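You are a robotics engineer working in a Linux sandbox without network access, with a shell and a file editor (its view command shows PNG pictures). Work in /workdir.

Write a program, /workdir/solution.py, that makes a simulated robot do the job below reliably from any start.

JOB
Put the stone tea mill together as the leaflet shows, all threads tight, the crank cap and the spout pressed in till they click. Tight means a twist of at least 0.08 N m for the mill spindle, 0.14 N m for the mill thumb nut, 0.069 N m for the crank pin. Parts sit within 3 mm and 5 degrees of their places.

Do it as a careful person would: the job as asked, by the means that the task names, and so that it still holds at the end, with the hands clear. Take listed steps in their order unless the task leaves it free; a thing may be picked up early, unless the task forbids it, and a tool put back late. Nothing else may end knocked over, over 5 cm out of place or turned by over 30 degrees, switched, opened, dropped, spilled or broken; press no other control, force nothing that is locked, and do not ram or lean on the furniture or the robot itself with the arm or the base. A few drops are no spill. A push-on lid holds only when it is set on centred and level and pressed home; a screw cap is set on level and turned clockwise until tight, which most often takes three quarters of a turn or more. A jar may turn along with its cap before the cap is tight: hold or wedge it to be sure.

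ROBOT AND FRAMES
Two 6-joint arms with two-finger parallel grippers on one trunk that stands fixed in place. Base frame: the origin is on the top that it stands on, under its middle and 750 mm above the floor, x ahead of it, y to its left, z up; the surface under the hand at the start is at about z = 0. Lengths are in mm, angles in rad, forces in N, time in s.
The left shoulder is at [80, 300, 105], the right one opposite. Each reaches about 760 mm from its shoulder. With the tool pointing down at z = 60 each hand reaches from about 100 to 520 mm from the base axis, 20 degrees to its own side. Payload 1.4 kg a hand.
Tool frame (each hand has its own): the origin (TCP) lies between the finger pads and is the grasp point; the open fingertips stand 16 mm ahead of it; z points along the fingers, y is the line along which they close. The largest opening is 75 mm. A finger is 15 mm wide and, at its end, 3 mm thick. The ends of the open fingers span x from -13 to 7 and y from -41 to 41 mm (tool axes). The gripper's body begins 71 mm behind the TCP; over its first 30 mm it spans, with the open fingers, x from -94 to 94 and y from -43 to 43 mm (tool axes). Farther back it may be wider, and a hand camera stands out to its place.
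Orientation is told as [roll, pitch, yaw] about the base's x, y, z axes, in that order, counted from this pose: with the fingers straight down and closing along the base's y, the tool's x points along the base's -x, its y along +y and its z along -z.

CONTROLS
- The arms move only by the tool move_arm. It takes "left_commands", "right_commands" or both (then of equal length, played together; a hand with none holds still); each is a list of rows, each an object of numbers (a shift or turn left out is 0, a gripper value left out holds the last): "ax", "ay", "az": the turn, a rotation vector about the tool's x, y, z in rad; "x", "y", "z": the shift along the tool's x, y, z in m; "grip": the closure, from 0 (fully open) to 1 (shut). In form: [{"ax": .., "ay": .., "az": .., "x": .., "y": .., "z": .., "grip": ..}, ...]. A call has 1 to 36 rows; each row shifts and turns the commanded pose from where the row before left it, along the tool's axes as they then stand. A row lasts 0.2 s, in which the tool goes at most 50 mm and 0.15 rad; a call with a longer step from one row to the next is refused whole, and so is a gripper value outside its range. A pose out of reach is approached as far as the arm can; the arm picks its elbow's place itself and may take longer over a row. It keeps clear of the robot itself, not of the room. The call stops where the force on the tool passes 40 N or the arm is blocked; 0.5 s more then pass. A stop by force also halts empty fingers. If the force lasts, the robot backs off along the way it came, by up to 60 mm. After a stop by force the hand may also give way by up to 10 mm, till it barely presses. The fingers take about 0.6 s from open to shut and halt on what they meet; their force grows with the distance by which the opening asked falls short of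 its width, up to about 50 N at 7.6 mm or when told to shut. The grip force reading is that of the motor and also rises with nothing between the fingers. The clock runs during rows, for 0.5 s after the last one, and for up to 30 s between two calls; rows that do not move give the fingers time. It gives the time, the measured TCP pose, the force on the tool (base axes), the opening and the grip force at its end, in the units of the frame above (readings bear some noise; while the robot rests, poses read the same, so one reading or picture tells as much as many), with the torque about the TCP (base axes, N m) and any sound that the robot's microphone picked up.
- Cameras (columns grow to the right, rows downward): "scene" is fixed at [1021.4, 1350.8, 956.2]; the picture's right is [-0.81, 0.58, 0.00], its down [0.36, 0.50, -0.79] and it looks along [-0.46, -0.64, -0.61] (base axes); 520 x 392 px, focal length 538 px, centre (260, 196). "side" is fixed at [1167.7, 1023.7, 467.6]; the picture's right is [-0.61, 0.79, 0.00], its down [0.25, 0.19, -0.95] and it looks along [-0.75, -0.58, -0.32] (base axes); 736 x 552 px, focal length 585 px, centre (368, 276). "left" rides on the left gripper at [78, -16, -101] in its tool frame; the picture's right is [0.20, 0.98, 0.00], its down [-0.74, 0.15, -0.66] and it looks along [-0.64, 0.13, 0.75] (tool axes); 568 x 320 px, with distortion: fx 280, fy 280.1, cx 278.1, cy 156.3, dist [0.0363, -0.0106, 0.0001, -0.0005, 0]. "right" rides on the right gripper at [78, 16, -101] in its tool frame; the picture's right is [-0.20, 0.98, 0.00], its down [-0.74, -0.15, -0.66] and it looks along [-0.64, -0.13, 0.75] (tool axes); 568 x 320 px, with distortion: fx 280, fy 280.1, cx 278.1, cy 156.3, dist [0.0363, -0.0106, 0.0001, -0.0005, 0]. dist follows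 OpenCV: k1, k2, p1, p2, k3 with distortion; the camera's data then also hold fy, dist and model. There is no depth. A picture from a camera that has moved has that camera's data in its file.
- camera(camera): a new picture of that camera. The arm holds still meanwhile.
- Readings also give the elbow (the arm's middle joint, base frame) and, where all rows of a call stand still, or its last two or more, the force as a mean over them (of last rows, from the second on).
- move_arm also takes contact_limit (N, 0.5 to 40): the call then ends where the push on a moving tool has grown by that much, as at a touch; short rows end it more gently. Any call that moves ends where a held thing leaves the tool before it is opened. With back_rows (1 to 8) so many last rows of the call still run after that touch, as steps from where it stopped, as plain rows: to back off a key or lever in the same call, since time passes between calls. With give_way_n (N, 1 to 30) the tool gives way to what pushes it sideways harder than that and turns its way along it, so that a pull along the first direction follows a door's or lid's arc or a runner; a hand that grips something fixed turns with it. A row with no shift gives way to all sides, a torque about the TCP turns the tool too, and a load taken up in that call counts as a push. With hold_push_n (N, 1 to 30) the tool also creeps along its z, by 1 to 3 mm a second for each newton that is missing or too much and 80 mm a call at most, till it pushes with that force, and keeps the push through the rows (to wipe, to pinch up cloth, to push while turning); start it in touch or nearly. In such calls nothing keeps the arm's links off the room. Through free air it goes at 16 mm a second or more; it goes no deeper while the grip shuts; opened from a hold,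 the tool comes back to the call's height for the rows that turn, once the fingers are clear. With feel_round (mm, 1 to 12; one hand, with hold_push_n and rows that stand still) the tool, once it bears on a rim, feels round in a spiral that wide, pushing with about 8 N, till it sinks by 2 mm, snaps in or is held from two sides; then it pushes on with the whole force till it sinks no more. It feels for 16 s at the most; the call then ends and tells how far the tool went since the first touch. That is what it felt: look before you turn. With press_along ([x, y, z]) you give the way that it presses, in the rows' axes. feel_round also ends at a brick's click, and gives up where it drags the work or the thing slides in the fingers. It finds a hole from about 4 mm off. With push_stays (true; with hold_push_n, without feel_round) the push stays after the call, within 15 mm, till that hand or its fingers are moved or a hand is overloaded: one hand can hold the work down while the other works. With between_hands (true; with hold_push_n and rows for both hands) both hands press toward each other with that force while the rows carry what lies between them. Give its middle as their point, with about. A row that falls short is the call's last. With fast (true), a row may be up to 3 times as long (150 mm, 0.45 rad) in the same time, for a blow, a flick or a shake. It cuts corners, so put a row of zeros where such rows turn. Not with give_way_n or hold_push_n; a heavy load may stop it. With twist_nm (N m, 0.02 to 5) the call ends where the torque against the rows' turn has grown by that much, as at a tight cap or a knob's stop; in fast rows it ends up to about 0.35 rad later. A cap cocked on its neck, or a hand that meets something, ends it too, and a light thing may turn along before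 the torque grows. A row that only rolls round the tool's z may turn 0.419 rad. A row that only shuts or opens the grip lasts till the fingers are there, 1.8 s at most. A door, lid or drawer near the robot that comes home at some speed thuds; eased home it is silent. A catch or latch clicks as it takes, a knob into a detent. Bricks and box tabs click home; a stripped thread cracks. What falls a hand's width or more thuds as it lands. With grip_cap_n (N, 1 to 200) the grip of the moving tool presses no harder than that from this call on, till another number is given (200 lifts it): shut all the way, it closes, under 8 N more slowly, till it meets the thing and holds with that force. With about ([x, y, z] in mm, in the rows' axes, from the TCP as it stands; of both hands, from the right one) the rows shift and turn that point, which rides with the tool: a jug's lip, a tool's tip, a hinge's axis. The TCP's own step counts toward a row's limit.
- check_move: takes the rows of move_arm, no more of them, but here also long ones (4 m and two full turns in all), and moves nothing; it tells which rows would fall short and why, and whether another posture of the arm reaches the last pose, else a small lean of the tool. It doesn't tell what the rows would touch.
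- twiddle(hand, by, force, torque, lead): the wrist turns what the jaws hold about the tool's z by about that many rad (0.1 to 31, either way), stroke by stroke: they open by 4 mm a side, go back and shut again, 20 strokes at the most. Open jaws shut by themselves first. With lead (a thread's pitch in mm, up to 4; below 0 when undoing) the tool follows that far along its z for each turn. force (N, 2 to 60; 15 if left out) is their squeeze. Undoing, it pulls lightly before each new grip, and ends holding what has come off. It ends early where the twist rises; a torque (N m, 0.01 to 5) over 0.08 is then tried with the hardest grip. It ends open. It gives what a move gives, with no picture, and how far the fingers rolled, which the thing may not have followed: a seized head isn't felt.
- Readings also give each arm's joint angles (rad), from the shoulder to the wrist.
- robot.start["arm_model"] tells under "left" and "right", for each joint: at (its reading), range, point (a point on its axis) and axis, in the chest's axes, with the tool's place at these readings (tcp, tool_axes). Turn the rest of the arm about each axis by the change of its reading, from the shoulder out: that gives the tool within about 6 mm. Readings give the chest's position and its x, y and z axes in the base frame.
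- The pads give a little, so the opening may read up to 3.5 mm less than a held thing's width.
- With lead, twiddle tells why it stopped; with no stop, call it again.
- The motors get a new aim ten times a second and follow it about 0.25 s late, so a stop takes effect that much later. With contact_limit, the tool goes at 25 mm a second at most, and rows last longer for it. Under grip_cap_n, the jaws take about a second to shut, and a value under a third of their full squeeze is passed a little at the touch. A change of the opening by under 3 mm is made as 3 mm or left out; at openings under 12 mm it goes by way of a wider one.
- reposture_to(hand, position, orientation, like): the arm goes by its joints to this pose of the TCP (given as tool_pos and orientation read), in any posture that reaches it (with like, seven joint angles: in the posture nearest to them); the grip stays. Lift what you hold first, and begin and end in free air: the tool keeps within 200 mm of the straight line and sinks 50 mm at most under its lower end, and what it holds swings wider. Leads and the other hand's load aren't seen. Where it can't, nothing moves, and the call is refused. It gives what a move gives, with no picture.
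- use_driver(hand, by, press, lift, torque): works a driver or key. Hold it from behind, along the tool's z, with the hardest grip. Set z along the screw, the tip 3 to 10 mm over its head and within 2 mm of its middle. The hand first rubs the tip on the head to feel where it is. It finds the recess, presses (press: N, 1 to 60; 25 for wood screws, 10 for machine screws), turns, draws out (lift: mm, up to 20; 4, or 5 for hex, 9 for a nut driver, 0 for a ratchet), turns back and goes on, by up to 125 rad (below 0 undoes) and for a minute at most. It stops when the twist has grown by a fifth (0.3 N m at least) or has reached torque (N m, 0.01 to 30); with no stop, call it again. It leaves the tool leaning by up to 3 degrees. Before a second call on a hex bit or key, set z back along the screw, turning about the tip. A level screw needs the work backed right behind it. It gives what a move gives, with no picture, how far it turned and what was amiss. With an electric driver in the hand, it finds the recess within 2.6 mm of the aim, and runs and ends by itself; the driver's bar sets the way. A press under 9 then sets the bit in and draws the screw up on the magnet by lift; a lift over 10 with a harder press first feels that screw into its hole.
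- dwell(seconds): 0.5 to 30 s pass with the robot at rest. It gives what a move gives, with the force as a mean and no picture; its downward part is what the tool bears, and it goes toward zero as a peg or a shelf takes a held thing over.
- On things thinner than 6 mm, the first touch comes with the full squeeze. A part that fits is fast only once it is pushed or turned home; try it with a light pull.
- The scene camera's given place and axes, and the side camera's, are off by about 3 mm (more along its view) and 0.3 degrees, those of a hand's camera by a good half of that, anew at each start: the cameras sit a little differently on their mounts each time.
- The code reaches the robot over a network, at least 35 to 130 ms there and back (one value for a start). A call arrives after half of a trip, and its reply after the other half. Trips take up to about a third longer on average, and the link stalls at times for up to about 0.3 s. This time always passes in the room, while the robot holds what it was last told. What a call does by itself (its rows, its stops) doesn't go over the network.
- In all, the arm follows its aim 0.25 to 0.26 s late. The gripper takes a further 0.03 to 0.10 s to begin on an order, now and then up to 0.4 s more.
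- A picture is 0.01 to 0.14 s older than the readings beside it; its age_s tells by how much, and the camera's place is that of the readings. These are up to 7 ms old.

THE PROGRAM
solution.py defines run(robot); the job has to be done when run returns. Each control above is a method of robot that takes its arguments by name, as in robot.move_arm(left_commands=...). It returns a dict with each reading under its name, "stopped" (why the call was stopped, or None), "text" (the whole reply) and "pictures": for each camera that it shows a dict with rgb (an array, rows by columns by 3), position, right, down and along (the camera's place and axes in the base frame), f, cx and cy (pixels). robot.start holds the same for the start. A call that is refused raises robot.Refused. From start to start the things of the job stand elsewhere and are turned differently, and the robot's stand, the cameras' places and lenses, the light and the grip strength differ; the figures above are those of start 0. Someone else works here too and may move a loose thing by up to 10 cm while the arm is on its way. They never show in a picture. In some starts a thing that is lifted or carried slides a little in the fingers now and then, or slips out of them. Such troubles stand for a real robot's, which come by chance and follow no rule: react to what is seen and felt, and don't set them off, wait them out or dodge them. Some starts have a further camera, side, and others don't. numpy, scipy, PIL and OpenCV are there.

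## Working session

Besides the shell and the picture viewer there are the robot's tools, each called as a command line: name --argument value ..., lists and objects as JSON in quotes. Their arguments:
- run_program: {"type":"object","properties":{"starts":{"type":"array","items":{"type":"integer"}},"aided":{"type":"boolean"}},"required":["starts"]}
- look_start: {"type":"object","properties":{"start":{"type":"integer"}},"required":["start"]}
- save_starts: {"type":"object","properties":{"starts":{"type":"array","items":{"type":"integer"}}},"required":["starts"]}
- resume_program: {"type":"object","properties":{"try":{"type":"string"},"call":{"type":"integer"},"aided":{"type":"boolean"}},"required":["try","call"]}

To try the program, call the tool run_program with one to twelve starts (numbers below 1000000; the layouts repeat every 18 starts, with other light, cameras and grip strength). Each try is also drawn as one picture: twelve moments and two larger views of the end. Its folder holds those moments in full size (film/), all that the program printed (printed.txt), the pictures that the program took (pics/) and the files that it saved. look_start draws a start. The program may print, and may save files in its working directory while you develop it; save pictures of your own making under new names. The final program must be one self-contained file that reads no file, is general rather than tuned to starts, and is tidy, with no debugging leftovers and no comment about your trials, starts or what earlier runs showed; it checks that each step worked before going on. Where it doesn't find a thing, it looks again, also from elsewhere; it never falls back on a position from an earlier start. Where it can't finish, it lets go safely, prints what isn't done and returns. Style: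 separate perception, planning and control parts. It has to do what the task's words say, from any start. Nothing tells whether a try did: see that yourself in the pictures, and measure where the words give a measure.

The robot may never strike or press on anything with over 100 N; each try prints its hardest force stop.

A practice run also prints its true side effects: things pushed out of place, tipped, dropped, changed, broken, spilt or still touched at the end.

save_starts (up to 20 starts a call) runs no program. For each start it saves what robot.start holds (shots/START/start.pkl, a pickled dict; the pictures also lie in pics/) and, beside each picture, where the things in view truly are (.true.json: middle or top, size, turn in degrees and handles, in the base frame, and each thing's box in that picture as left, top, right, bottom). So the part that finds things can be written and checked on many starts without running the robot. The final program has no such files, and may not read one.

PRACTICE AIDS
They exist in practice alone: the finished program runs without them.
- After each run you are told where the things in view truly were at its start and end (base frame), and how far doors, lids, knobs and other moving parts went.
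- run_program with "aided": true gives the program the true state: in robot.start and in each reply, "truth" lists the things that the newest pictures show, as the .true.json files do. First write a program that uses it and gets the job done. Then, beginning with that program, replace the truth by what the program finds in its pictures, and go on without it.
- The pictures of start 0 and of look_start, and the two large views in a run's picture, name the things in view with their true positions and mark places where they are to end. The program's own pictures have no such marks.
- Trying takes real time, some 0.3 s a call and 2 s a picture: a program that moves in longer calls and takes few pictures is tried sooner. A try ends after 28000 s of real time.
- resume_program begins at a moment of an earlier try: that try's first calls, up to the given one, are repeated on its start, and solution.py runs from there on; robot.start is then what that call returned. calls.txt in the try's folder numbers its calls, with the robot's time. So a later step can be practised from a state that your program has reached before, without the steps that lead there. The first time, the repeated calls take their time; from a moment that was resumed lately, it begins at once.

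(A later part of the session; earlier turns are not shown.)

```bash
cd /workdir && cat src/35_finding.py
```

```text
def likeness(colours, wanted):
    wanted = tint(wanted)
    misses = (tint(colours) - wanted) / (0.25 * np.abs(wanted) * (1, 0.6, 0) + (0.1, 0.03, 0.35))
    return 1 / (1 + (misses ** 2).sum(-1) / 6) ** 2


class Finder:
    """Finds things anywhere in a picture: patches of their colour are tried with their edges."""

    LARGE = (("leaflet",), ("mill base",), ("peg board",), ("paper cup", "other paper cup"))
    BEARERS = ("mill base", "peg board", "runner stone", "crank")
    LEVELS = (0, 10, 17.4, 68.2, 100, 131.1)
    YAWS = np.arange(-180, 180, 15) * DEG
    CELLS = np.moveaxis(np.mgrid[80:500:5.0, -800:800:5.0, :1][..., 0], 0, -1)
    LIKELY, CERTAIN, CERTAIN_IF_LARGE = 0.5, 0.68, 0.8
    LOOK_ALIKES = {"powder sieve": 0.16}  # its rim fits the bowl's, too

    def __init__(self, scene, tools):
        self.scene, self.tools, self.scores = scene, tools, {}
        self.feet = robot_feet(tool.kinematics.base for tool in tools)
        self.stands = [place[:2] for _, place in self.feet]
        self.dark, self.sightings = np.zeros((2, *self.CELLS.shape[:2]), np.float32)

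    def scan(self, view):
        """Fit the things that are sure to a picture, and search it for all others, the large ones first."""
        scene = self.scene
        sure = [thing for thing in scene.in_view(view) if thing.trust == Thing.SURE and not thing.rides_on(Tool)]
        for thing in self.missed(view, scene.observe(view, sure, 0.5)):
            thing.trust = Thing.SIGHTED
        small = [name for name in PATCHES if name not in sum(self.LARGE, ())]
        for names in (*self.LARGE, small):
            things = [scene[name] for name in names]
            for thing in things:
                if thing.trust == Thing.LOST:
                    self._try_haunts(view, thing)
            self._search(view, [thing for thing in things if thing.trust < Thing.SURE])
        if scene["crank"].trust < Thing.SURE and not scene["crank"].lost:
            self._find_crank(view)
        self._note_gaps(view)
        self.stands += [point[:2] for thing in scene.found if thing.trust == Thing.SURE and not thing.parent
                        for point in carry(thing.pose, thing.outline[thing.outline[:, 2] < 5])]

    def missed(self, view, shares):
        """Of the things on the table that were fitted to a picture, those that it should show but doesn't."""
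        return [thing for thing, share in shares.items()
                if share < 0.2 and not thing.parent and self.shown(view, thing) > 0.95]

    def on_table(self, places):
        """Which places lie among those on which something has been seen to stand."""
        return Delaunay(self.stands).find_simplex(places[:, :2]) >= 0

    def flaws(self, places):
        """How likely the table is, round each place, to have a gap that a small part could fall into."""
        flaws = cv2.blur((self.dark + 0.05) / (self.sightings + 0.5), (17, 17))
        rows, columns = np.round((places - self.CELLS[0, 0])[:, :2] / 5).astype(int).T
        return flaws[rows.clip(0, len(flaws) - 1), columns.clip(0, flaws.shape[1] - 1)]

    def _note_gaps(self, view):
        camera = view.camera.pose
        shown = view.covers(camera, self.CELLS)
        shown[shown] = self.scene.open_to(camera[:3, 3], self.CELLS[shown], tolerance=3)
        brightness = (40 * tint(view.read(view.pixels(camera, self.CELLS)))[..., 2]).astype(np.uint8)
        self.dark += shown & (brightness + 16.0 < cv2.medianBlur(brightness, 15))
        self.sightings += shown

    def _try_haunts(self, view, thing):
        before = self.scene.state
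        for host, local in thing.haunts:
            if not host.lost:
                thing.put(host, local, spread(1, 2, 0.02, 0.03 * (thing.name in TURNED)))
                thing.trust = Thing.SURE
                if self.shown(view, thing) > 0.5 and self._sharp(view, thing):
                    share = self.scene.observe(view, [thing], 0).get(thing, 0)
                    if share * self._colour_fit(view, thing) ** 0.2 > self.LIKELY:
                        return
                self.scene.state = before

    def _find_crank(self, view):
        """Try the runner at every turn."""
        scene, runner, crank = self.scene, self.scene["runner stone"], self.scene["crank"]
        before, fits = scene.state, []
        for swing in np.arange(-180, 180, 10) * DEG:
            runner.loosen(spread(0, 0, 0, 0.05), twist=np.r_[0, 0, 0, 0, 0, swing])
            if self.shown(view, crank) > 0.4:
                shares = scene.observe(view, scene.family(crank), 0)
                fits.append((np.mean(list(shares.values()) or [0]), scene.state))
            scene.state = before
        share, state = max(fits, key=lambda fit: fit[0], default=(0, before))
        if share >= self.CERTAIN and self._sharp(view, runner):
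            scene.state, crank.trust = state, Thing.SURE

    def _search(self, view, things):
        """Let the things compete for the places at which the picture shows one of them. A thing that was
        sighted before keeps its pose, unless the picture shows it better or shows that it isn't there."""
        former = {thing: thing.pose for thing in things if thing.trust}
        expected = [thing for thing in former if self._sharp(view, thing) and self.shown(view, thing) > 0.9]
        for thing in things:
            thing.trust = Thing.LOST
        claims = [(0, thing, None, False) for thing in former if thing not in expected]
        for thing in things:
            find = self._strays if thing.astray else self._matches
            for score, frame, certain in find(view, thing, former.get(thing)):
                stays = thing in former and separation(former[thing], frame)[0] < 50
                better = (thing not in former or thing in expected or score > self.scores.get(thing, 0)
                          or stays and certain)
                if better or stays:
                    claims.append((score + 0.01 * (thing in former) * (1 if stays else -1), thing,
                                   frame if better else None, better and certain))
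        for score, thing, frame, certain in sorted(claims, key=lambda claim: -claim[0]):
            if thing.trust == Thing.LOST and self._vacant(thing, thing.pose if frame is None else frame):
                if frame is not None:
                    self.scores[thing] = score
                    self._adopt(view, thing, frame)
                thing.trust = Thing.SURE if certain else Thing.SIGHTED

    def _adopt(self, view, thing, frame):
        """Take a thing to be at this pose and fit it there. Return how well the picture bears that out."""
        thing.trust = Thing.LOST
        raised = carry(frame, thing.corners)[:, 2].min() > 2
        support = self.scene.ground(carry(frame, [thing.middle]))[1][0] if raised else None
        thing.lay(frame, 20, 0.1)
        thing.trust, family = Thing.SIGHTED, self.scene.family(thing)
        shares = self.scene.observe(view, [thing], 0, near=True)
        if len(family) > 1:
            shares.update(self.scene.observe(view, family, 0, near=True))
        if support:
            thing.hand_to(support, np.zeros(6))
        if thing not in shares or self.shown(view, thing) < 0.6:
            return 0.0
        own = min(shares[thing], self._hold(view, thing) + 0.25)
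        riders = [shares[rider] for rider in family[1:] if rider in shares] + [0.3] * (len(shares) < len(family))
        return (own + np.mean(riders or own)) / 2 * self._colour_fit(view, thing) ** min(0.3, 12 / thing.size)

    def _hold(self, view, thing):
        """How firmly the matched edges pin a thing down, against the slide or turn that they resist least."""
        edges = self.scene.edges(view, [thing])[thing]
        moves = adjoint(shift(*carry(thing.pose, thing.middle))) * (1, 1, 1, 1, 1, 2 / thing.size)
        round_ = isinstance(thing.shape[0], Lathe) and abs(thing.rest[2, 2]) > 0.5
        return edges.hold(edges.matched(view), moves[:, (0, 1) if round_ else (0, 1, 5)]) if len(edges) else 0.0

    def shown(self, view, thing):
        """The share of a thing that lies open in the picture."""
        camera, points = view.camera.pose, carry(thing.pose, (3 * thing.corners + thing.middle) / 4)
        return np.mean(view.covers(camera, points) & self._past_arms(camera[:3, 3], points)
                       & self.scene.open_to(camera[:3, 3], points, self.scene.family(thing)))

    def _past_arms(self, eye, points):
        """Which points no arm hides from the eye, leaving aside the links that carry the eye."""
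        links = np.vstack([tool.kinematics.spheres(tool.angles[None])[0, :, :3] for tool in self.tools]) - eye
        links, rays = links[np.linalg.norm(links, axis=1) > 200], points - eye
        shares = (rays @ links.T / (rays ** 2).sum(1)[:, None]).clip(0, 1)
        return np.linalg.norm(shares[..., None] * rays[:, None] - links, axis=-1).min(1) > 36

    @staticmethod
    def _sharp(view, thing):
        scale = view.focal[0] / np.linalg.norm(carry(thing.pose, thing.middle) - view.camera.pose[:3, 3])
        return scale > 0.48 or scale * thing.size > 35

    @staticmethod
    def _colour_fit(view, thing):
        colour, middle, radius = PATCHES[thing.name]
        points = carry(thing.pose, np.mgrid[-3:4, -3:4, -1:2].reshape(3, -1).T * radius / 4 + middle)
        camera = view.camera.pose
        fits = likeness(view.read(view.pixels(camera, points[None]))[0], colour)[view.covers(camera, points)]
        return np.percentile(fits, 65) if len(fits) else 0.0

    def _vacant(self, thing, frame):
        points = carry(frame, 0.6 * thing.corners + 0.4 * thing.middle)
        return (all(solid.distance(points - place).min() > -8 for shape, place in self.feet for solid in shape)
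                and all(other.distance(points).min() > -3 for other in self.scene.found))

    def _patches(self, view, thing):
        """Where the picture shows the patch of a standing thing; the clearest first."""
        colour, (*_, height), radius = PATCHES[thing.name]
        step, camera = max(radius / (8 if thing.name in CORES else 4), 3), view.camera.pose
        grid = np.mgrid[-60 - radius:700 + radius:step, -1050:1050:step, height:height + 1]
        grid = np.moveaxis(grid[..., 0], 0, -1)
        colours, covered = view.read(view.pixels(camera, grid)), view.covers(camera, grid)
        responses = []
        for wanted, size in [(colour, radius)] + ([CORES[thing.name]] if thing.name in CORES else []):
            like = likeness(colours, wanted) * covered
            responses.append(np.maximum(blur(like, 0.55 * size / step) - 0.8 * blur(like, 1.4 * size / step), 0))
        response = np.prod(responses, 0) ** (1 / len(responses)) * thing.nearness(grid)
        peaks = (response == cv2.dilate(response, np.ones((5, 5)))) & (response > 0.06)
        eye, levels = camera[:3, 3], np.array([0] if thing.anchor is None else self.LEVELS)
        rays = grid[peaks][np.argsort(-response[peaks])[:40], None] - eye
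        places = (eye + rays * (1 - levels / (eye[2] - height))[:, None]).reshape(-1, 3)
        borne = np.abs(self.scene.ground(places)[0] + height - places[:, 2]) < 2
        return places[borne & self.scene.open_to(eye, places, tolerance=radius)]

    def _slide(self, view, thing, frame, size, reach):
        """Slide a thing's edges over the picture, shrunk till the thing's radius is some size pixels, by up to
        reach times that radius. Return the best score and the pose that goes with it."""
        camera, middle = view.camera.pose, carry(frame, thing.middle)
        radius = thing.size * view.focal[0] / np.linalg.norm(middle - camera[:3, 3])
        level = max(0, round(np.log2(radius / size)))
        shape = thing.shape + (SHAPES["crank"] if thing.name == "runner stone" else [])
        edges = Edges(view, camera, shape, frame, [(shape, frame)], spacing=2.5 * 2 ** level)
        if len(edges) < 12:
            return 0.0, frame
        reach = int(reach * radius / 2 ** level) + 2
        scores = cv2.GaussianBlur(edges.scores(view, reach, 70, level), (0, 0), 0.6)
        offset = (np.array(np.unravel_index(scores.argmax(), scores.shape))[::-1] - reach) * 2 ** level
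        ray = camera[:3, :3] @ view.rays(view.pixels(camera, middle) + offset)[0]
        return scores.max(), shift(*camera[:3, 3] + ray * (middle[2] - camera[2, 3]) / ray[2] - middle) @ frame

    def _matches(self, view, thing, former):
        """Poses at which the picture shows the thing standing, each with a score and with whether it is
        beyond doubt."""
        yaws, swings, count = [0], [0], 10
        if thing.name in TURNED:
            yaws, swings, count = self.YAWS, np.linspace(-7, 7, 5) * DEG, 5
        frames = [upright(*place, yaw) @ shift(*-np.array(PATCHES[thing.name][1]))
                  for place in self._patches(view, thing)[:count] for yaw in yaws]
        if former is not None and former[2, 2] > 0.8:
            frames.append(former)
        slide, before, matches = partial(self._slide, view, thing), self.scene.state, []
        rough = sorted((slide(frame, 16, 0.6) for frame in frames), key=lambda match: -match[0])
        for frame in itertools.islice((frame for score, frame in rough if score and self._vacant(thing, frame)), 4):
            outline, frame = max((slide(frame @ upright(yaw=swing), 40, 0.1) for swing in swings),
                                 key=lambda match: match[0])
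            fit = self._adopt(view, thing, frame) - 0.25 * (1 - thing.nearness(frame[:3, 3]))
            fit -= 0.4 * max(0.5 - outline, 0)
            if fit >= self.LIKELY:
                score = fit + 0.4 * (max(outline, 0.5) - 0.7) - self.LOOK_ALIKES.get(thing.name, 0)
                certain = fit >= (self.CERTAIN_IF_LARGE if thing.size > 100 else self.CERTAIN)
                matches.append((score, frame, certain and self._sharp(view, thing)))
            self.scene.state = before
        return matches

    def _lowered(self, view, thing, place, axes):
        """The pose of a part, so turned, whose middle lies on the line of sight to a place, where it comes to
        rest; None if that is on nothing that could bear it."""
        eye, height = view.camera.pose[:3, 3], -((thing.corners - thing.middle) @ axes[2]).min()
        ray = (place - eye) * (eye[2] - height) / max(eye[2] - place[2], 1)
        things = [other for other in self.scene.found if not other.rides_on(Tool)]
        reach, _, owner = cast([(other.shape, other.pose) for other in things], eye - height * UP, ray[None])
        if reach[0] > 1 or things[owner[0]].name in self.BEARERS:
            return pose(axes, eye + min(reach[0], 1) * ray - axes @ thing.middle)
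        return None

    def _strays(self, view, thing, former):
        """Like _matches, for a small part that may lie in any way."""
        camera, sightings = view.camera.pose, []
        tiles = np.mgrid[-30:700:70, -1015:1050:70, 15:16].reshape(3, -1).T.astype(float)
        corners = tiles[:, None] + [(x, y, 0) for x in (-20, 20) for y in (-20, 20)]
        near = (np.linalg.norm(tiles - camera[:3, 3], axis=1) < 2.2 * view.focal[0]) & (thing.nearness(tiles) > 0.03)
        for tile in tiles[view.covers(camera, corners).any(1) & near]:
            sightings += Portraits(view, thing, tile, 48).sightings()
        places = [] if former is None else [carry(former, thing.middle)]
        for _, place, axes in sorted(sightings, key=lambda one: -one[0] - 0.2 * thing.nearness(one[1])):
            frame = self._lowered(view, thing, place, axes) if len(places) < 8 else None
            if frame is not None and self._vacant(thing, frame):
                place = carry(frame, thing.middle)
                places += [place] * all(np.linalg.norm(place - other) > 8 for other in places)
        matches = []
        for place in places:
            portraits = Portraits(view, thing, place, 5 + thing.size / 5)
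            matches += sorted(((*portraits.match(axes), axes) for axes in lies(thing)), key=lambda one: -one[0])[:3]
        results = []
        for _, place, axes in sorted(matches, key=lambda one: -one[0] - 0.2 * thing.nearness(one[1]))[:6]:
            frame = self._lowered(view, thing, place, axes)
            if frame is not None:
                score, place, axes = climb(view, thing, carry(frame, thing.middle), axes)
                frame = self._lowered(view, thing, place, axes)
                if frame is not None and self._vacant(thing, frame):
                    results.append((score - 0.2 * (1 - thing.nearness(place)), frame, False))
        return results
```

```bash
cd /workdir && cat src/30_perception.py
```

```text
# ======================================================================================================
# Perception
# ======================================================================================================

class Filter:
    """One Gaussian over all that is uncertain: the arms' errors, the cameras' mounts, the things' poses."""

    def __init__(self):
        self.mean, self.cov = np.zeros(0), np.zeros((0, 0))

    def add(self, sigmas):
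        block = slice(len(self.mean), len(self.mean) + len(sigmas))
        self.mean, self.cov = np.pad(self.mean, (0, len(sigmas))), np.pad(self.cov, (0, len(sigmas)))
        self.renew(block, sigmas)
        return block

    def renew(self, block, sigmas, rows=None):
        """Start a block anew, as the given combination of the present errors plus noise."""
        rows = np.zeros((len(sigmas), len(self.mean))) if rows is None else rows
        shared = rows @ self.cov
        self.mean[block] = 0
        self.cov[block, :], self.cov[:, block] = shared, shared.T
        self.cov[block, block] = shared @ rows.T + np.diag(np.square(sigmas))

    def loosen(self, block, sigmas, keep=1.0):
        """Let a block fade by the factor keep and take on noise."""
        keep = np.broadcast_to(keep, len(sigmas))
        self.mean[block] *= keep
        self.cov[block, :] *= keep[:, None]
        self.cov[:, block] *= keep
        self.cov[block, block] += np.diag(np.square(sigmas))


def spread(across, along, tilt, yaw):
    """The sigmas of a pose's six errors."""
    return np.array([across, across, along, tilt, tilt, yaw], float)


class Frame:
    """Something with an uncertain pose, which rides on its parent (None: the table)."""

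    def __init__(self, estimate):
        self.estimate, self.block = estimate, estimate.add(np.zeros(6))
        self.parent, self.nominal = None, None

    @property
    def local(self):
        return self.nominal @ nudge(self.estimate.mean[self.block])

    @property
    def pose(self):
        return self.local if self.parent is None else self.parent.pose @ self.local

    def slopes(self):
        """How the pose moves with each entry of the filter, as twists about the base's origin."""
        rows = np.zeros((6, len(self.estimate.mean))) if self.parent is None else self.parent.slopes()
        rows[:, self.block] += adjoint(self.pose)
        return rows

    def put(self, parent, local, sigmas):
        self.parent, self.nominal = parent, rigid(local)
        self.estimate.renew(self.block, sigmas)

    def hand_to(self, parent, sigmas):
        """Ride on another parent from now on, keeping what is known."""
        here, rows = self.pose, self.slopes() - (0 if parent is None else parent.slopes())
        self.parent, self.nominal = parent, rigid(here if parent is None else inverse(parent.pose) @ here)
        self.estimate.renew(self.block, sigmas, adjoint(inverse(here)) @ rows)

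    def loosen(self, sigmas, about=None, twist=None):
        """Allow for a chance move, and make a guessed one, along the own axes or those of a frame given in
        the parent's."""
        about = np.eye(4) if about is None else inverse(self.local) @ about
        root = adjoint(about) * sigmas
        self.estimate.cov[self.block, self.block] += root @ root.T
        if twist is not None:
            self.nominal = rigid(self.local @ about @ nudge(twist) @ inverse(about))
            self.estimate.mean[self.block] = 0

    def rides_on(self, other):
        """Whether it rides on another frame, or on any of a class of them."""
        return (other in (self.parent, type(self.parent))
                or isinstance(self.parent, Frame) and self.parent.rides_on(other))


class Thing(Frame):
    """A rigid thing. One that is lost keeps its last pose, as an obstacle, until it is found again. Its haunts
    are the places on other things that are made for it, as pairs of a thing and a pose on it. Its rests are the
    ways in which it can lie on the origin, the upright one first. Its anchor is where a hand or a peg last had it."""

    LOST, SIGHTED, SURE = range(3)

    def __init__(self, estimate, name, shape):
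        super().__init__(estimate)
        self.name, self.shape, self.trust = name, shape, Thing.LOST
        self.anchor, self.haunts = None, []
        self.corners = np.vstack([solid.corners for solid in shape])
        self.middle, self.size = ball_round(self.corners)
        self.outline = self.corners[ConvexHull(self.corners).vertices]
        self.rests = [np.eye(4)] + [laid(self.corners, np.array(fall) * DEG) for fall in FALLS.get(name, ())]

    @property
    def known(self):
        return self.nominal is not None and (not isinstance(self.parent, Thing) or self.parent.known)

    @property
    def lost(self):
        return self.trust == Thing.LOST or isinstance(self.parent, Thing) and self.parent.lost

    @property
    def rest(self):
        return max(self.rests, key=lambda rest: rest[2, :3] @ self.pose[2, :3])

    @property
    def fallen(self):
        return self.rest is not self.rests[0]

    @property
    def astray(self):
        """Whether it may lie in any way, having left a hand or a peg."""
        return self.anchor is not None and self.name in FALLS

    def put(self, parent, local, sigmas):
        if isinstance(self.parent, Tool):
            self.anchor = self.pose[:3, 3]
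        super().put(parent, local, sigmas)

    def nearness(self, places):
        """How plausible (0 to 1) each place is for it, seeing where its anchor is."""
        return 1 if self.anchor is None else 1 / (1 + (((places - self.anchor)[..., :2] / 250) ** 2).sum(-1) ** 2)

    def turns(self, rest):
        """Whether its turn about the vertical matters when it lies in this way."""
        return self.name in TURNED or abs(rest[2, 2]) < 0.5

    def stir(self, across, along=0.0, yaw=0.0, swing=0.0):
        """Allow for a chance move on what it lies on, after a guessed swing about the vertical."""
        level = shift(*carry(self.local @ inverse(self.rest), (0, 0, 0)))
        self.loosen(spread(across, along, 0, yaw * self.turns(self.rest)), level, np.r_[[0] * 5, swing])

    def lay(self, frame, across, yaw):
        """Take it to lie at about this pose, by itself."""
        self.put(None, frame, spread(0.3, 0.3, 0.002, 0))
        self.stir(across, 0, yaw)

    def settle(self):
        """Take it to have come to rest on the table, below where it is."""
        if self.name not in TURNED:
            self.loosen(np.zeros(6), twist=np.r_[[0] * 5, np.arctan2(*-self.pose[2, 1::-1])])
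        ground = self.pose @ inverse(self.rest)
        self.lay(upright(*ground[:2, 3], 0, yaw_of(ground)) @ self.rest, 2.5 + 10 * tilt_of(ground), 0.03)

    def distance(self, points):
        """How far each point lies outside the thing."""
        local = carry(inverse(self.pose), points)
        return np.min([solid.distance(local) for solid in self.shape], 0)


class Tool:
    """Where a hand truly is: its reading, put right by the joints' offsets, sag and play, and the stand."""

    PLAY = np.array([0.002, 0.0015, 0.0015, 0.0015, 0.002, 0.003])
    parent = None

    def __init__(self, estimate, kinematics, reading):
        self.estimate, self.kinematics = estimate, kinematics
        self.stand = estimate.add(spread(5, 5, 0.008, 0.008))
        self.joints = estimate.add([0.03] * 6 + [0.02] * 3 + [0.006] * 3)
        self.play = estimate.add(self.PLAY)
        self.reading, self.angles = reading, kinematics.solve(reading)[0]
        self.load = 0.0

    def read(self, reading):
        angles = self.kinematics.solve(reading)[0]
        keep = 0.95 * np.exp(-np.abs(angles - self.angles) / 0.04)
        self.estimate.loosen(self.play, self.PLAY * np.sqrt(1 - keep ** 2), keep)
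        self.reading, self.angles = reading, angles

    def _layout(self, angles):
        """The joints' twists, and how each joint's error follows from the filter's entries."""
        tool, points, axes = self.kinematics.forward(angles)
        levers = np.cross(tool[:3, 3] - points, -UP)
        sag = np.diag((levers * axes).sum(1) / 400)[:, 1:4]
        return tool, np.c_[np.cross(points, axes), axes].T, np.c_[np.eye(6), sag, sag * self.load / 6]

    def _error(self, angles):
        tool, _, mix = self._layout(angles)
        mean = self.estimate.mean
        bent = self.kinematics.forward(angles + mix @ mean[self.joints] + mean[self.play])[0]
        base = shift(*self.kinematics.base)
        return base @ nudge(mean[self.stand]) @ inverse(base) @ bent @ inverse(tool)

    @property
    def pose(self):
        return self._error(self.angles) @ self.reading

    def slopes(self):
        _, twists, mix = self._layout(self.angles)
        rows = np.zeros((6, len(self.estimate.mean)))
        rows[:, self.stand] = adjoint(shift(*self.kinematics.base))
        rows[:, self.joints], rows[:, self.play] = twists @ mix, twists
        return rows

    def angles_for(self, true_poses):
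        """The true joint angles for many poses, and by how much their readings stay within the ranges."""
        mean, base = self.estimate.mean, shift(*self.kinematics.base)
        angles, stretch = self.kinematics.solve(base @ nudge(-mean[self.stand]) @ inverse(base) @ true_poses)
        readings = angles - mean[self.joints][:6] - np.r_[0, 0.7 * mean[self.joints][6:9], 0, 0]
        return angles, np.minimum(stretch, self.kinematics.margin(readings))

    def reading_for(self, true_pose, rounds=3):
        """What the readings will be when the hand is truly at this pose."""
        reading = true_pose
        for _ in range(rounds):
            reading = inverse(self._error(self.kinematics.solve(reading)[0])) @ true_pose
        return reading


def picture_pose(picture):
    axes = np.array([picture["right"], picture["down"], picture["along"]], float).T
    return pose(Rotation.from_matrix(axes).as_matrix(), picture["position"])


class View:
    """A picture with its lens, the camera's frame and the hand in front of it, if any."""

    def __init__(self, picture, camera, hand=None):
        self.rgb = picture["rgb"]
        self.image = cv2.GaussianBlur(self.rgb.astype(np.float32), (0, 0), 0.7)
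        self.size = np.array(self.rgb.shape[1::-1])
        self.focal = np.array([picture["f"], picture.get("fy", picture["f"])], float)
        self.centre = np.array([picture["cx"], picture["cy"]]) - 0.5
        self.lens = np.array(picture.get("dist", np.zeros(5)), float)
        self.camera, self.hand = camera, hand
        self._gradients = {}

    @cached_property
    def clear(self):
        """Which pixels the hand leaves free."""
        pixels = np.mgrid[2:self.size[1]:4, 2:self.size[0]:4][::-1]
        hidden = np.zeros(pixels.shape[1:], np.uint8)
        if self.hand:
            mount = self.camera.local
            rays = self.rays(pixels.reshape(2, -1).T) @ mount[:3, :3].T
            hidden[:] = np.isfinite(cast([(self.hand, np.eye(4))], mount[:3, 3], rays)[0]).reshape(hidden.shape)
        return cv2.resize(cv2.dilate(hidden, np.ones((3, 3))), tuple(self.size), interpolation=cv2.INTER_NEAREST) == 0

    def pixels(self, camera, points):
        """Where points of the room show, with the camera at this pose."""
        return self.project((points - camera[:3, 3]) @ camera[:3, :3])

    def covers(self, camera, points, margin=3):
        """Which points of the room lie in the picture and not behind the hand."""
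        pixels = self.pixels(camera, points)
        x, y = np.moveaxis(pixels.clip(0, self.size - 1).astype(int), -1, 0)
        return ((points - camera[:3, 3]) @ camera[:3, 2] > 50) & self.inside(pixels, margin) & self.clear[y, x]

    def sharpness(self, camera, points):
        """How many pixels a level millimetre spans at each point, with the camera at this pose; 0 where unseen."""
        rays = points - camera[:3, 3]
        length = np.linalg.norm(rays, axis=1)
        steepness = np.maximum(-rays[:, 2] / length - 0.3, 0) / 0.7
        return self.focal[0] / length * np.sqrt(steepness) * self.covers(camera, points, 22)

    def gradients(self, level):
        """The colour gradients along x and y of the picture halved so many times."""
        if level not in self._gradients:
            image = self.image
            for _ in range(level):
                image = cv2.pyrDown(image)
            self._gradients[level] = [cv2.Sobel(image, cv2.CV_32F, *order, scale=1 / 8) for order in ((1, 0), (0, 1))]
        return self._gradients[level]

    def project(self, points):
        """The pixels of points given in the camera's frame."""
        x, y = np.moveaxis(points[..., :2] / np.maximum(points[..., 2:], 1.0), -1, 0)
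        k1, k2, p1, p2, k3 = self.lens
        r2 = np.minimum(x * x + y * y, 2.5)
        gain = 1 + r2 * (k1 + r2 * (k2 + r2 * k3))
        bent = x * gain + 2 * p1 * x * y + p2 * (r2 + 2 * x * x), y * gain + p1 * (r2 + 2 * y * y) + 2 * p2 * x * y
        return np.stack(bent, -1) * self.focal + self.centre

    def rays(self, pixels):
        """The directions of pixels in the camera's frame."""
        matrix = np.array([[self.focal[0], 0, self.centre[0]], [0, self.focal[1], self.centre[1]], [0, 0, 1]])
        flat = cv2.undistortPoints(np.array(pixels, float).reshape(-1, 1, 2), matrix, self.lens)[:, 0]
        return np.c_[flat, np.ones(len(flat))]

    def inside(self, pixels, margin=3):
        return ((pixels > margin) & (pixels < self.size - 1 - margin)).all(-1)

    def read(self, pixels):
        """The colours at a 2-D array of pixels."""
        pixels = pixels.astype(np.float32)
        return cv2.remap(self.image, pixels[..., 0], pixels[..., 1], cv2.INTER_LINEAR,
                         borderMode=cv2.BORDER_REPLICATE)


def cast(bodies, eye, rays):
    """For each ray: how far it gets among the (shape, pose) bodies, the colour it meets and the body's number."""
    reach, owner = np.full(len(rays), np.inf), np.full(len(rays), -1)
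    colour, squares = np.tile(np.array(TABLE, float), (len(rays), 1)), (rays ** 2).sum(1)
    for number, (shape, frame) in enumerate(bodies):
        local_eye, local_rays = carry(inverse(frame), eye), rays @ frame[:3, :3]
        for solid in shape:
            apart = solid.middle - local_eye
            near = np.flatnonzero(apart @ apart - (local_rays @ apart) ** 2 / squares < solid.size ** 2)
            if len(near):
                t, faces = solid.hit(local_eye, local_rays[near])
                nearer = t < reach[near]
                near = near[nearer]
                reach[near], colour[near], owner[near] = t[nearer], solid.colours[faces[nearer]], number
    return reach, colour, owner


class Edges:
    """The points at which a shape should show edges in a view, and the step in colour expected at each."""

    def __init__(self, view, camera, shape, frame, bodies, mask=None, spacing=5.0):
        """bodies holds all that stands in the view, the shape too; mask is a body that only hides."""
        eye, to_camera = camera[:3, 3], inverse(camera)
        step = spacing * max(np.linalg.norm(frame[:3, 3] - eye), 100) / view.focal[0]
        step = min(step, max(step / 2, max(solid.size for solid in shape) / 10))
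        local_eye = carry(inverse(frame), eye)
        curves = [(*curve, solid.shiny) for solid in shape for curve in solid.curves(local_eye, step)]
        counts = [len(curve[0]) for curve in curves]
        points = carry(frame, np.vstack([curve[0] for curve in curves]))
        seen = carry(to_camera, points)
        pixels = view.project(seen)
        index = np.flatnonzero((seen[:, 2] > 20) & view.inside(pixels))
        points, pixels = points[index], pixels[index]
        tangents = np.vstack([curve[1] for curve in curves])[index] @ frame[:3, :3].T

        rays = points - eye
        length = np.linalg.norm(rays, axis=1, keepdims=True)
        across = unit(np.cross(rays, tangents))
        aside = across * 1.2 * length / view.focal[0]
        bodies = bodies + ([mask] if mask else [])
        reach, colour, owner = cast(bodies, eye, np.vstack([rays, rays + aside, rays - aside]))
        reach, colour, owner = reach.reshape(3, -1), np.sqrt(colour).reshape(3, -1, 3), owner.reshape(3, -1)
        change = colour[1] - colour[2]
        good = (reach[0] > 1 - 2 / length[:, 0]) & (np.linalg.norm(change, axis=1) > 1)
        if mask:
            good &= (owner != len(bodies) - 1).all(0)

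        normals = unit(view.project(carry(to_camera, points + 0.5 * tangents)) - pixels) @ [[0, 1], [-1, 0]]
        scale = ((view.project(carry(to_camera, points + 0.1 * across)) - pixels) * normals).sum(1)[:, None] / 0.1
        pull = across * np.abs(scale)
        self.points, self.pixels, self.normals = points[good], pixels[good], (normals * np.sign(scale))[good]
        self.slopes = np.c_[pull, np.cross(points, pull)][good]
        self.change = unit(change)[good]
        self.curve = np.repeat(np.arange(len(curves)), counts)[index][good]
        shiny = np.repeat([curve[2] for curve in curves], counts)[index]
        self.doubt = np.maximum(0.5 * shiny, 0.25 * (owner[1] != owner[2]))[good]

    def __len__(self):
        return len(self.pixels)

    def measure(self, view, sigma, offset=(0, 0)):
        """How far along its normal each edge truly lies, and how clearly it shows (0 to 1)."""
        half = np.ceil(min(2.5 * sigma + 1, 10))
        steps = np.arange(-half - 1, half + 1.01, 0.5)
        line = (self.pixels + offset)[:, None] + steps[:, None] * self.normals[:, None]
        along = (self.normals @ [[0, 1], [-1, 0]])[:, None]
        colours = sum(view.read(line + a * along) for a in (-1.2, 0, 1.2)) / 3
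        change = colours[:, 2:] - colours[:, :-2]
        agreed, size = np.einsum("nmc,nc->nm", change, self.change), np.linalg.norm(change, axis=2)
        strength = np.maximum(np.where(agreed > 0, (agreed + size) / 2, 0), size * self.doubt[:, None])
        before, middle, after = strength[:, :-2], strength[:, 1:-1], strength[:, 2:]
        peaks = np.where((middle > before) & (middle >= after) & (middle > 3), middle, 0)
        places = steps[2:-2] + 0.25 * (before - after) / np.minimum(before - 2 * middle + after, -1e-6) * (peaks > 0)
        best = np.arange(len(self)), (np.tanh(peaks / 25) / (1 + (places / (2 * sigma)) ** 2)).argmax(1)
        return places[best], np.tanh(peaks[best] / 15)

    def matched(self, view):
        """Which edges show where they are drawn."""
        misses, clarity = self.measure(view, 0.45)
        return (clarity > 0) & (np.abs(misses) < 0.9)

    def hold(self, matched, moves):
        """The share of matched edges among those that tell against a move, for the mix of moves (columns of
        twists) for which it is least. A mere line or a ring says nothing of a slide or a turn along itself."""
        slopes = self.slopes @ moves / np.linalg.norm(self.slopes[:, :3], axis=1, keepdims=True)
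        whole = slopes.T @ slopes + 0.5 * np.eye(slopes.shape[1])
        return np.linalg.eigvals(np.linalg.solve(whole, slopes[matched].T @ slopes[matched])).real.min()

    def information(self, misses, weights):
        """The normal equations for the shape's twist; each curve may lie a little off as a whole."""
        weighted = self.slopes * weights[:, None]
        matrix, vector = weighted.T @ self.slopes, weighted.T @ misses
        for curve in np.unique(self.curve):
            own = self.curve == curve
            total, slope = weights[own].sum() + 1 / 0.25 ** 2, weighted[own].sum(0)
            matrix -= np.outer(slope, slope) / total
            vector -= slope * (weights[own] @ misses[own]) / total
        return matrix, vector

    def scores(self, view, radius, most=120, level=0):
        """How well the edges match the (halved) picture at each shift of up to radius of its pixels."""
        gradients = view.gradients(level)
        total = np.zeros((2 * radius + 1, 2 * radius + 1), np.float32)
        chosen = np.linspace(0, len(self) - 1, min(most, len(self))).astype(int)
        for i in chosen:
            low = np.round(self.pixels[i] / 2 ** level).astype(int) - radius
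            (x0, y0), (x1, y1) = np.maximum(low, 0), np.minimum(low + 2 * radius + 1, gradients[0].shape[1::-1])
            gx, gy = (g[y0:y1, x0:x1] @ self.change[i].astype(np.float32) for g in gradients)
            nx, ny = self.normals[i].tolist()
            across = nx * gx + ny * gy
            strength = np.maximum(across, -self.doubt[i] * across) - np.abs(ny * gx - nx * gy)
            total[y0 - low[1]:y1 - low[1], x0 - low[0]:x1 - low[0]] += np.tanh(np.maximum(strength, 0) / 8)
        return total / len(chosen)


class Scene:
    """The things on the table, and their fitting to pictures."""

    FLOOR = spread(0.1, 0.1, 0.002, 0.002)

    def __init__(self):
        self.estimate = Filter()
        self.things = {name: Thing(self.estimate, name, shape) for name, shape in SHAPES.items()}
        self["crank"].put(self["runner stone"], np.eye(4), np.zeros(6))
        for name, place in PEGS.items():
            self[name].haunts.append((self["peg board"], shift(*place)))
            self[name].put(*self[name].haunts[0], spread(0.4, 0.1, 0.005, 0))
        for name in ("crank", *PEGS):
            self[name].trust = Thing.SURE

    def __getitem__(self, name):
        return self.things[name]

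    @property
    def known(self):
        return [thing for thing in self.things.values() if thing.known]

    @property
    def found(self):
        return [thing for thing in self.things.values() if not thing.lost]

    def family(self, thing):
        """A thing and all that rides on it."""
        return [thing] + [other for other in self.things.values() if other.rides_on(thing) and other.trust]

    def forget_unsure(self):
        """Stop making room for bystanders that no picture has borne out."""
        for name in BYSTANDERS:
            if self[name].trust < Thing.SURE:
                self[name].nominal, self[name].trust = None, Thing.LOST

    @property
    def state(self):
        frames = [(thing, thing.parent, thing.nominal, thing.trust) for thing in self.things.values()]
        return self.estimate.mean.copy(), self.estimate.cov.copy(), frames

    @state.setter
    def state(self, state):
        self.estimate.mean, self.estimate.cov = state[0].copy(), state[1].copy()
        for thing, *values in state[2]:
            thing.parent, thing.nominal, thing.trust = values

    def in_view(self, view):
        to_camera, things = inverse(view.camera.pose), []
        slopes = view.size / 2 / view.focal
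        for thing in self.found:
            seen = carry(to_camera @ thing.pose, thing.middle)
            if np.all(np.abs(seen[:2]) - slopes * seen[2] < thing.size * np.hypot(1, slopes)):
                things.append(thing)
        return things

    def open_to(self, eye, points, but=(), tolerance=25):
        """Which points no thing hides from the eye."""
        rays = points - eye
        reach = cast([(thing.shape, thing.pose) for thing in self.found if thing not in but], eye, rays)[0]
        return reach > 1 - tolerance / np.linalg.norm(rays, axis=1)

    def ground(self, places):
        """The height of what lies at each place, and which thing that is (None: the table)."""
        eye, things = 1e5 * UP, [thing for thing in self.found if not thing.rides_on(Tool)]
        reach, _, owner = cast([(thing.shape, thing.pose) for thing in things], eye, places * (1, 1, 0) - eye)
        return eye[2] * (1 - np.minimum(reach, 1)), [(things + [None])[number] for number in owner]

    def edges(self, view, things, spacing=5.0):
        camera = view.camera.pose
        bodies = {thing: (thing.shape, thing.pose) for thing in self.in_view(view) + things}
        mask = view.hand and (view.hand, view.camera.parent.pose)
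        return {thing: Edges(view, camera, *bodies[thing], list(bodies.values()), mask, spacing) for thing in things}

    def observe(self, view, things, least=0.4, near=False):
        """Fit things to a picture. Return the share of matched edges of those that showed enough of them;
        the estimate takes in only the things whose share is at least as asked. near: they lie within a few
        pixels of where they are drawn."""
        estimate, shares = self.estimate, {}
        prior = estimate.mean.copy()
        edges = {thing: e for thing, e in self.edges(view, things).items() if len(e) >= 12}
        starts = {thing: (np.zeros(2), 2.5) if near else self._first_guess(view, thing, e)
                  for thing, e in edges.items()}
        while edges:
            cov, found = self._fit(view, edges, starts, prior)
            shares.update(found)
            worst = min(found, key=found.get)
            if found[worst] >= least:
                estimate.cov = cov
                break
            estimate.mean = prior.copy()
            del edges[worst]
        return shares

    def choose(self, view, things, guesses, least):
        """Fit things as they are, and unless that fits well also after each guess at how they moved. A fit's
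        share is lessened by its guess's handicap and by how unlikely a shift it took. Keep the best fit if its
        share is at least as asked, and return that share; 1 if the picture doesn't show them."""
        before = best = self.state
        top, block = 0.0, things[0].block
        for handicap, guess in [(0, None), *guesses]:
            if top + handicap < 0.9:
                if guess:
                    guess()
                mean, cov, _ = self.state
                share = np.mean(list(self.observe(view, things, 0).values()) or [0 if guess else 1])
                moved = (self.estimate.mean - mean)[block]
                share -= handicap + 0.02 * np.clip(moved @ np.linalg.pinv(cov[block, block], 1e-9) @ moved - 4, 0, 12)
                if share > top:
                    top, best = share, self.state
                self.state = before
        if top >= least:
            self.state = best
        return top

    def _first_guess(self, view, thing, edges):
        """A thing's likely shift in the picture, and how many pixels its edges may be off from there."""
        slopes = edges.slopes @ (thing.slopes() - view.camera.slopes())
        sigma = np.sqrt(np.percentile(((slopes @ self.estimate.cov) * slopes).sum(1), 85))
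        if sigma < 2:
            return np.zeros(2), max(sigma, 0.8)
        radius = int(min(3 * sigma, 70))
        scores = cv2.GaussianBlur(edges.scores(view, radius), (0, 0), 1.0 if sigma < 8 else 1.5)
        grid = np.mgrid[-radius:radius + 1, -radius:radius + 1]
        scores *= 1 - 0.02 * (grid ** 2).sum(0) / sigma ** 2
        best = np.unravel_index(scores.argmax(), scores.shape)
        return np.array(best[::-1], float) - radius, min(1 + sigma / 5, 3.0)

    def _fit(self, view, edges, starts, prior):
        """An iterated Kalman update. It moves the mean and returns the new covariance and the shares."""
        estimate, things = self.estimate, list(edges)
        rounds = 6 if max(sigma for _, sigma in starts.values()) > 1.5 else 4
        for step in range(rounds):
            edges = self.edges(view, things) if step else edges
            size, shares = 6 * len(things), {}
            matrix, floor, vector = np.zeros((size, size)), np.zeros((size, size)), np.zeros(size)
            for number, thing in enumerate(things):
                offset, sigma = starts[thing]
                offset, sigma = offset * (step == 0), sigma * (0.45 / sigma) ** (step / (rounds - 1))
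                if len(edges[thing]) < 6:
                    shares[thing] = 0.0
                    continue
                misses, clarity = edges[thing].measure(view, sigma, offset)
                weights = clarity / (sigma ** 2 + misses ** 2)
                own = slice(6 * number, 6 * number + 6)
                matrix[own, own], vector[own] = edges[thing].information(misses + edges[thing].normals @ offset,
                                                                         weights)
                root = adjoint(thing.pose) * self.FLOOR
                floor[own, own] = root @ root.T
                shares[thing] = float(np.mean((clarity > 0) & (np.abs(misses) < 0.9)))
            camera = view.camera.slopes()
            rows = np.vstack([thing.slopes() - camera for thing in things])
            shared = estimate.cov @ rows.T
            gain = shared @ np.linalg.inv(np.eye(size) + matrix @ (rows @ shared + floor))
            estimate.mean = prior + gain @ (vector + matrix @ rows @ (estimate.mean - prior))
        cov = estimate.cov - gain @ matrix @ shared.T
        return (cov + cov.T) / 2, shares
```

```bash
cd /workdir && cat src/00_head.py src/20_models.py
```

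```text
"""Assemble the stone tea mill in the leaflet's order.

Perception fits edge models of the parts to the pictures and keeps one Kalman estimate of all poses and
of the arms' own errors. Planning picks an arm, a lean and a clear path for each step. Control moves,
feels and checks. Lengths are in mm, angles in rad, forces in N.
"""
import itertools
import re
from collections import Counter
from contextlib import contextmanager, suppress
from dataclasses import dataclass
from functools import cached_property, partial

import cv2
import numpy as np
from scipy.spatial import ConvexHull, Delaunay
from scipy.spatial.transform import Rotation

UP = np.array([0.0, 0.0, 1.0])
DOWN = np.diag([-1.0, 1.0, -1.0])
DEG = np.pi / 180


class Trouble(Exception):
    """A step did not go as it should. Its weight tells how much of the patience with that step it uses up."""

    weight = 1.0


class Blocked(Trouble):
    """An arm could not make a move."""

    weight = 0.6


class Jammed(Trouble):
    """A held part did not go on."""

    weight = 1.5


class Stuck(Trouble):
    """No plan was found."""


class Missing(Trouble):
    """A thing was searched for in vain."""

    weight = 4.0


@contextmanager
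def reckoning():
    """A computation that breaks down on odd data is a trouble like any other."""
    try:
        yield
    except (ArithmeticError, LookupError, ValueError, cv2.error) as error:
        raise Trouble(f"a computation failed: {error!r}") from error
# ======================================================================================================
# What the things look like. Each stands on its origin; the mill's origin is under its axis, +x to the bowl.
# ======================================================================================================

STONE, WOOD, BRASS, STEEL = (165, 172, 178), (225, 180, 120), (215, 170, 55), (200, 203, 210)
COPPER, CLAY, ROSEWOOD, CHINA = (205, 105, 50), (175, 105, 90), (150, 80, 70), (205, 208, 200)
BAMBOO, BLACK, PAPER, TABLE = (200, 185, 105), (30, 30, 33), (225, 225, 220), (75, 68, 58)
SPOUT = "bamboo spout"


def spout_wall(side):
    outline = ((-32.5, 0), (32.5, 0), (32.5, 4), (13.7, 18), (-32.5, 18))
    return Hull(BAMBOO, [(x, side * y, z) for y in (8, 11) for x, z in outline],
                ((2, 3), (3, 4), (4, 0), (5, 6), (6, 7), (7, 8), (8, 9), (9, 5), (4, 9)))


def blind(radius, depth, foot):
    """The profile of an underside with a blind hole."""
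    return [(0, depth), (radius, depth), (radius, 0), (foot, 0)]


SHAPES = {
    "mill base": [
        box(WOOD, (-85, 165), (-82, 82), (0, 17.4)),
        Lathe(STONE, [(52, 17.4), (52, 56), (77.5, 62.5), (77.5, 79.6), (70.1, 79.6), (67.4, 68.2), (47.8, 68.2)],
              rings=[0, 2, 3, 4, 5, 6], sides=[0, 2], gap=0.3, tints={5: (130, 135, 140)}),
        Lathe(STONE, [(47.8, 68.2), (47.8, 100), (0, 100)], rings=[1]),
        Lathe(STEEL, [(1.85, 100), (1.85, 110.2), (0, 110.2)], rings=[1], tints={1: (225, 228, 235)}, shiny=True),
        Lathe((175, 135, 85), [(21.3, 17.45), (0, 17.45)], at=(124, 0)),
        box(STONE, (77.5, 87.7), (-13.6, 13.6), (55, 63.3), TOP_LINES[:3])],
    "peg board": [box(WOOD, (-62.3, 62.3), (-97.2, 97.2), (0, 10))],
    "mill spindle": [
        Lathe(STEEL, [(6.85, 0), (6.85, 45), (3, 45), (3, 59.3), (0, 59.3)], rings=[0, 1, 3],
              tints={0: (140, 115, 85), 2: (125, 128, 135)}, shiny=True, under=blind(2.2, 11, 6.85))],
    "brass sleeve": [
        Lathe(BRASS, [(10.75, 0), (10.75, 39.8), (7.6, 39.8), (7.6, 0)], rings=[0, 1, 2],
              tints={0: (170, 105, 25), 2: (60, 30, 8)}, shiny=True, under=[(10.75, 0)])],
    "runner stone": [
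        Lathe(STONE, [(48, 0), (48, 29.1), (46.3, 31.1), (21.3, 31.1)], rings=[0, 1]),
        Lathe(BRASS, [(21.3, 31.1), (21.3, 46), (16.65, 46), (16.65, 31.1), (11.3, 31.1), (11.3, 46), (8.2, 46),
                      (8.2, 0)], rings=[0, 1, 2, 5, 6], sides=[0],
              tints={0: (130, 110, 45), 2: (40, 30, 8), 3: (40, 30, 8), 4: (60, 48, 15), 6: (40, 30, 8)})],
    "crank": [
        box(WOOD, (-93, -47), (-11.7, 11.7), (8.7, 24),
            ((4, 5), (6, 7), (7, 4), (0, 1), (2, 3), (3, 0), (0, 4), (3, 7))),
        Lathe(STEEL, [(1.9, 24), (1.9, 35), (0, 35)], rings=[1], at=(-80.6, 0), tints={1: (235, 238, 245)},
              shiny=True)],
    "mill thumb nut": [
        Lathe(BRASS, [(8.7, 0), (8.7, 5.1), (13, 5.1), (13, 16.3), (11.1, 17), (0, 17)], rings=[0, 2, 3], sides=[0, 2],
              tints=dict(enumerate([(160, 100, 20)] * 3 + [(215, 175, 60)] * 2)), under=blind(4.2, 12, 8.7))],
    "crank pin": [
        Lathe(STEEL, [(9, 0), (9, 12.3), (5.9, 12.3), (5.9, 56.1), (3, 56.1), (3, 65.1), (0, 65.1)],
              tints={0: (140, 115, 85), 2: (140, 115, 85), 4: (130, 115, 100)}, shiny=True, under=blind(2.2, 10, 9))],
    "crank grip": [
        Lathe(ROSEWOOD, [(11.8, 0), (11.8, 44), (6.4, 44), (6.4, 0)], rings=[0, 1, 2], tints={2: (35, 18, 15)},
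              under=[(11.8, 0)])],
    "crank cap": [
        Lathe(BLACK, [(9.8, 0), (9.8, 10.6), (8.5, 13.6), (5.1, 15.4), (0, 16)], tints=dict.fromkeys(range(4), BLACK),
              under=blind(3.8, 8, 9.8))],
    "copper hopper": [
        Lathe(COPPER, [(25.4, 0), (25.4, 14.3), (30, 30.8), (30, 50), (26.6, 50), (22.6, 0)], rings=[0, 3, 4],
              tints={4: (55, 18, 6)}, under=[(25.4, 0)])],
    "hopper lid": [
        Lathe(CLAY, [(26, 0), (26, 7), (30, 7), (30, 12.5), (8, 14.4), (8, 21), (9.8, 21), (9.8, 31), (8.3, 33.2),
                     (0, 33.2)], rings=[2, 3, 4, 7, 8], sides=[2, 4, 6])],
    "powder bowl": [
        Lathe(CHINA, [(19.3, 0), (19.3, 8), (23.5, 9), (27.3, 15.5), (29, 23), (29, 34), (25.6, 34), (25, 18), (17, 9),
                      (0, 9)], rings=[0, 2, 3, 4, 5, 6], sides=[0, 2, 3, 4],
              tints={6: (130, 132, 125), 7: (140, 142, 135), 8: (150, 152, 145)})],
    "powder sieve": [
        Lathe(STEEL, [(24, 0), (24, 6), (29, 6), (29, 18), (26.1, 18), (26.1, 9), (21, 9), (21, 3), (0, 3)],
              rings=[2, 3, 4], sides=[2], tints={0: (60, 60, 62), 2: (70, 68, 68), 4: (130, 133, 140)}, shiny=True)],
    SPOUT: [spout_wall(1), spout_wall(-1), box((165, 150, 85), (-32.5, 32.5), (-8, 8), (0, 4.3), ((5, 6), (7, 4)))],
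    "paper cup": [Lathe(PAPER, [(30, 0), (46.2, 147.5), (45, 147.5), (28, 6), (0, 6)], rings=[0, 1],
                        tints={2: (165, 165, 158)})],
    "leaflet": [Hull(PAPER, [(x, y + back, z) for back in (0, 3) for x, y, z in
                             ((-210.5, -96.5, 4), (210.5, -96.5, 4), (210.5, 53, 266), (-210.5, 53, 266))],
                     ((0, 1), (1, 2), (2, 3), (3, 0)))],
}

# The patch by which a thing is spotted: its colour in the pictures, its middle and its radius.
# A core is a smaller patch of another colour within it.
PATCHES = {
    "leaflet": ((195, 203, 205), (0, -25, 130), 110), "mill base": ((205, 178, 135), (105, 0, 17), 55),
    "peg board": ((205, 178, 135), (0, 0, 10), 60), "runner stone": ((172, 182, 192), (0, 0, 36), 48),
    "paper cup": ((160, 168, 165), (0, 0, 100), 38), "copper hopper": ((72, 35, 14), (0, 0, 33), 25),
    "hopper lid": ((170, 123, 109), (0, 0, 14), 25), "powder bowl": ((165, 176, 177), (0, 0, 25), 24),
    "powder sieve": ((150, 164, 176), (0, 0, 13), 24), SPOUT: ((160, 153, 110), (0, 0, 10), 11),
    "mill spindle": ((148, 128, 98), (0, 0, 25), 7), "brass sleeve": ((155, 115, 55), (0, 0, 22), 10),
    "mill thumb nut": ((215, 196, 116), (0, 0, 12), 10), "crank pin": ((157, 140, 113), (0, 0, 28), 7),
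    "crank grip": ((115, 78, 60), (0, 0, 24), 11), "crank cap": ((70, 72, 75), (0, 0, 9), 8)}
CORES = {"runner stone": ((170, 156, 97), 19)}
SHAPES["other paper cup"], PATCHES["other paper cup"] = SHAPES["paper cup"], PATCHES["paper cup"]

BYSTANDERS = ("leaflet", "paper cup", "other paper cup")
TURNED = ("leaflet", "mill base", "peg board", "runner stone", SPOUT)
# The ways in which parts can lie once they have fallen, as turns in degrees.
FALLS = {"mill spindle": [(0, 90, 0)], "brass sleeve": [(0, 90, 0)], "mill thumb nut": [(0, 90, 0), (0, 180, 0)],
         "crank pin": [(0, 94, 0)], "crank grip": [(0, 90, 0)], "crank cap": [(0, 90, 0), (0, 180, 0)],
         "copper hopper": [(0, 82, 0)], SPOUT: [(90, 0, 0), (-90, 0, 0), (180, 0, 0)]}
# How these parts take the light: the matt colour, that of the highlights, the share in which they mirror what is
# round them, and how much their tops bulge.
FINISHES = {
    "mill spindle": ((0, 0, 0), (260, 265, 280), (0.7, 0.68, 0.67), 0),
    "crank pin": ((0, 0, 0), (260, 265, 280), (0.7, 0.68, 0.67), 0),
    "brass sleeve": ((0, 0, 0), (280, 260, 180), (0.8, 0.55, 0.18), 0),
    "mill thumb nut": ((0, 0, 0), (280, 260, 180), (0.8, 0.55, 0.18), 0.4),
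    "crank grip": ((190, 105, 78), (15, 20, 30), (0, 0, 0), 0),
    "crank cap": ((24, 24, 25), (66, 72, 82), (0.15, 0.15, 0.15), 0.4),
    "copper hopper": ((0, 0, 0), (240, 150, 100), (0.65, 0.3, 0.13), 0),
    SPOUT: ((250, 235, 130), (20, 25, 30), (0, 0, 0), 0)}
PEGS = {"brass sleeve": (34, 68, 10), "crank grip": (34, 0, 10), "crank cap": (34, -68, 10),
        "mill spindle": (-34, 68, 10), "crank pin": (-34, 0, 10), "mill thumb nut": (-34, -68, 10)}

# A finger's sections from the tip back, in the tool's frame: z, the span in x, the thickness.
FINGER = np.array([(15.2, -4.3, 6.3, 2.4), (12, -7.7, 7.2, 2.6), (-2, -19.4, 7.1, 5.2), (-12, -26.1, 7.1, 6.9),
                   (-30, -38.7, 7.7, 13.8), (-52, -88, 7.2, 23.5), (-62, -88, 7.2, 23.5)])
FULL_GAP = 75.0


def robot_feet(bases):
    """The shapes and places of what the robot's pole and its arms stand on."""
    foot = [box(BLACK, (-39, 39), (-111, 111), (0, 59)), Lathe(BLACK, [(60, 0), (60, 140), (0, 140)])]
    return [([Lathe(BLACK, [(42, 0), (42, 94), (0, 94)])], np.zeros(3))] + [(foot, np.r_[base, 0]) for base in bases]


def finger_shape(gap):
    """The open fingers as their own camera sees them."""
    def section(side, z, back, front, thickness):
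        return [(x, side * (gap / 2 + y), z) for x, y in ((back, 0), (front, 0), (front, thickness), (back, 1))]

    return [Hull(BLACK, section(side, *FINGER[k]) + section(side, *FINGER[k + 1]),
                 [(2, 6)] + [(0, 4)] * (k < 4) + [(0, 1), (1, 2)] * (k == 0))
            for side in (1, -1) for k in range(5)]


def hand_shape(gap, margin=1.5):
    """What the hand hides from its own camera."""
    def section(side, z, back, front, thickness):
        return [(x, side * (gap / 2 + y), z + margin) for x in (back - margin, front + margin)
                for y in (-margin, thickness + margin)]

    return [box(BLACK, (-90, 22), (-70, 70), (-90, -61), ())] + [
        Hull(BLACK, section(side, *near) + section(side, *far))
        for side in (1, -1) for near, far in zip(FINGER[[0, 1, 3, 4, 5]], FINGER[[1, 3, 4, 5, 6]])]


def hand_spheres(gap, mount):
    """The room that a hand takes up, as rows of x, y, z and radius in the tool's frame."""
    camera = mount @ shift(z=-13)
    spheres = [(*camera[:3, 3], 15), (58, 0, -114, 12), (38, 0, -117, 12), (15, 0, -120, 16)]
    spheres += [(*carry(camera, corner), 7) for corner in itertools.product((-7.5, 7.5), repeat=3)]
    spheres += [(x, y, -80, 24) for x in (-72, -44, -14) for y in (-40, 0, 40)]
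    spheres += [(-44, 0, z, 40) for z in (-115, -145)]
    for z in (15.2, 9, 2, -6, -14, -22, -30, -41, -52):
        back, front, thickness = (np.interp(-z, -FINGER[:, 0], column) for column in FINGER.T[1:])
        spheres += [(x, side * (gap / 2 + y), z, -3 * (z > 5)) for side in (1, -1) for y in (0, thickness)
                    for x in np.linspace(back, front, 2 + int((front - back) / 18))]
    return np.array(spheres, float)
```

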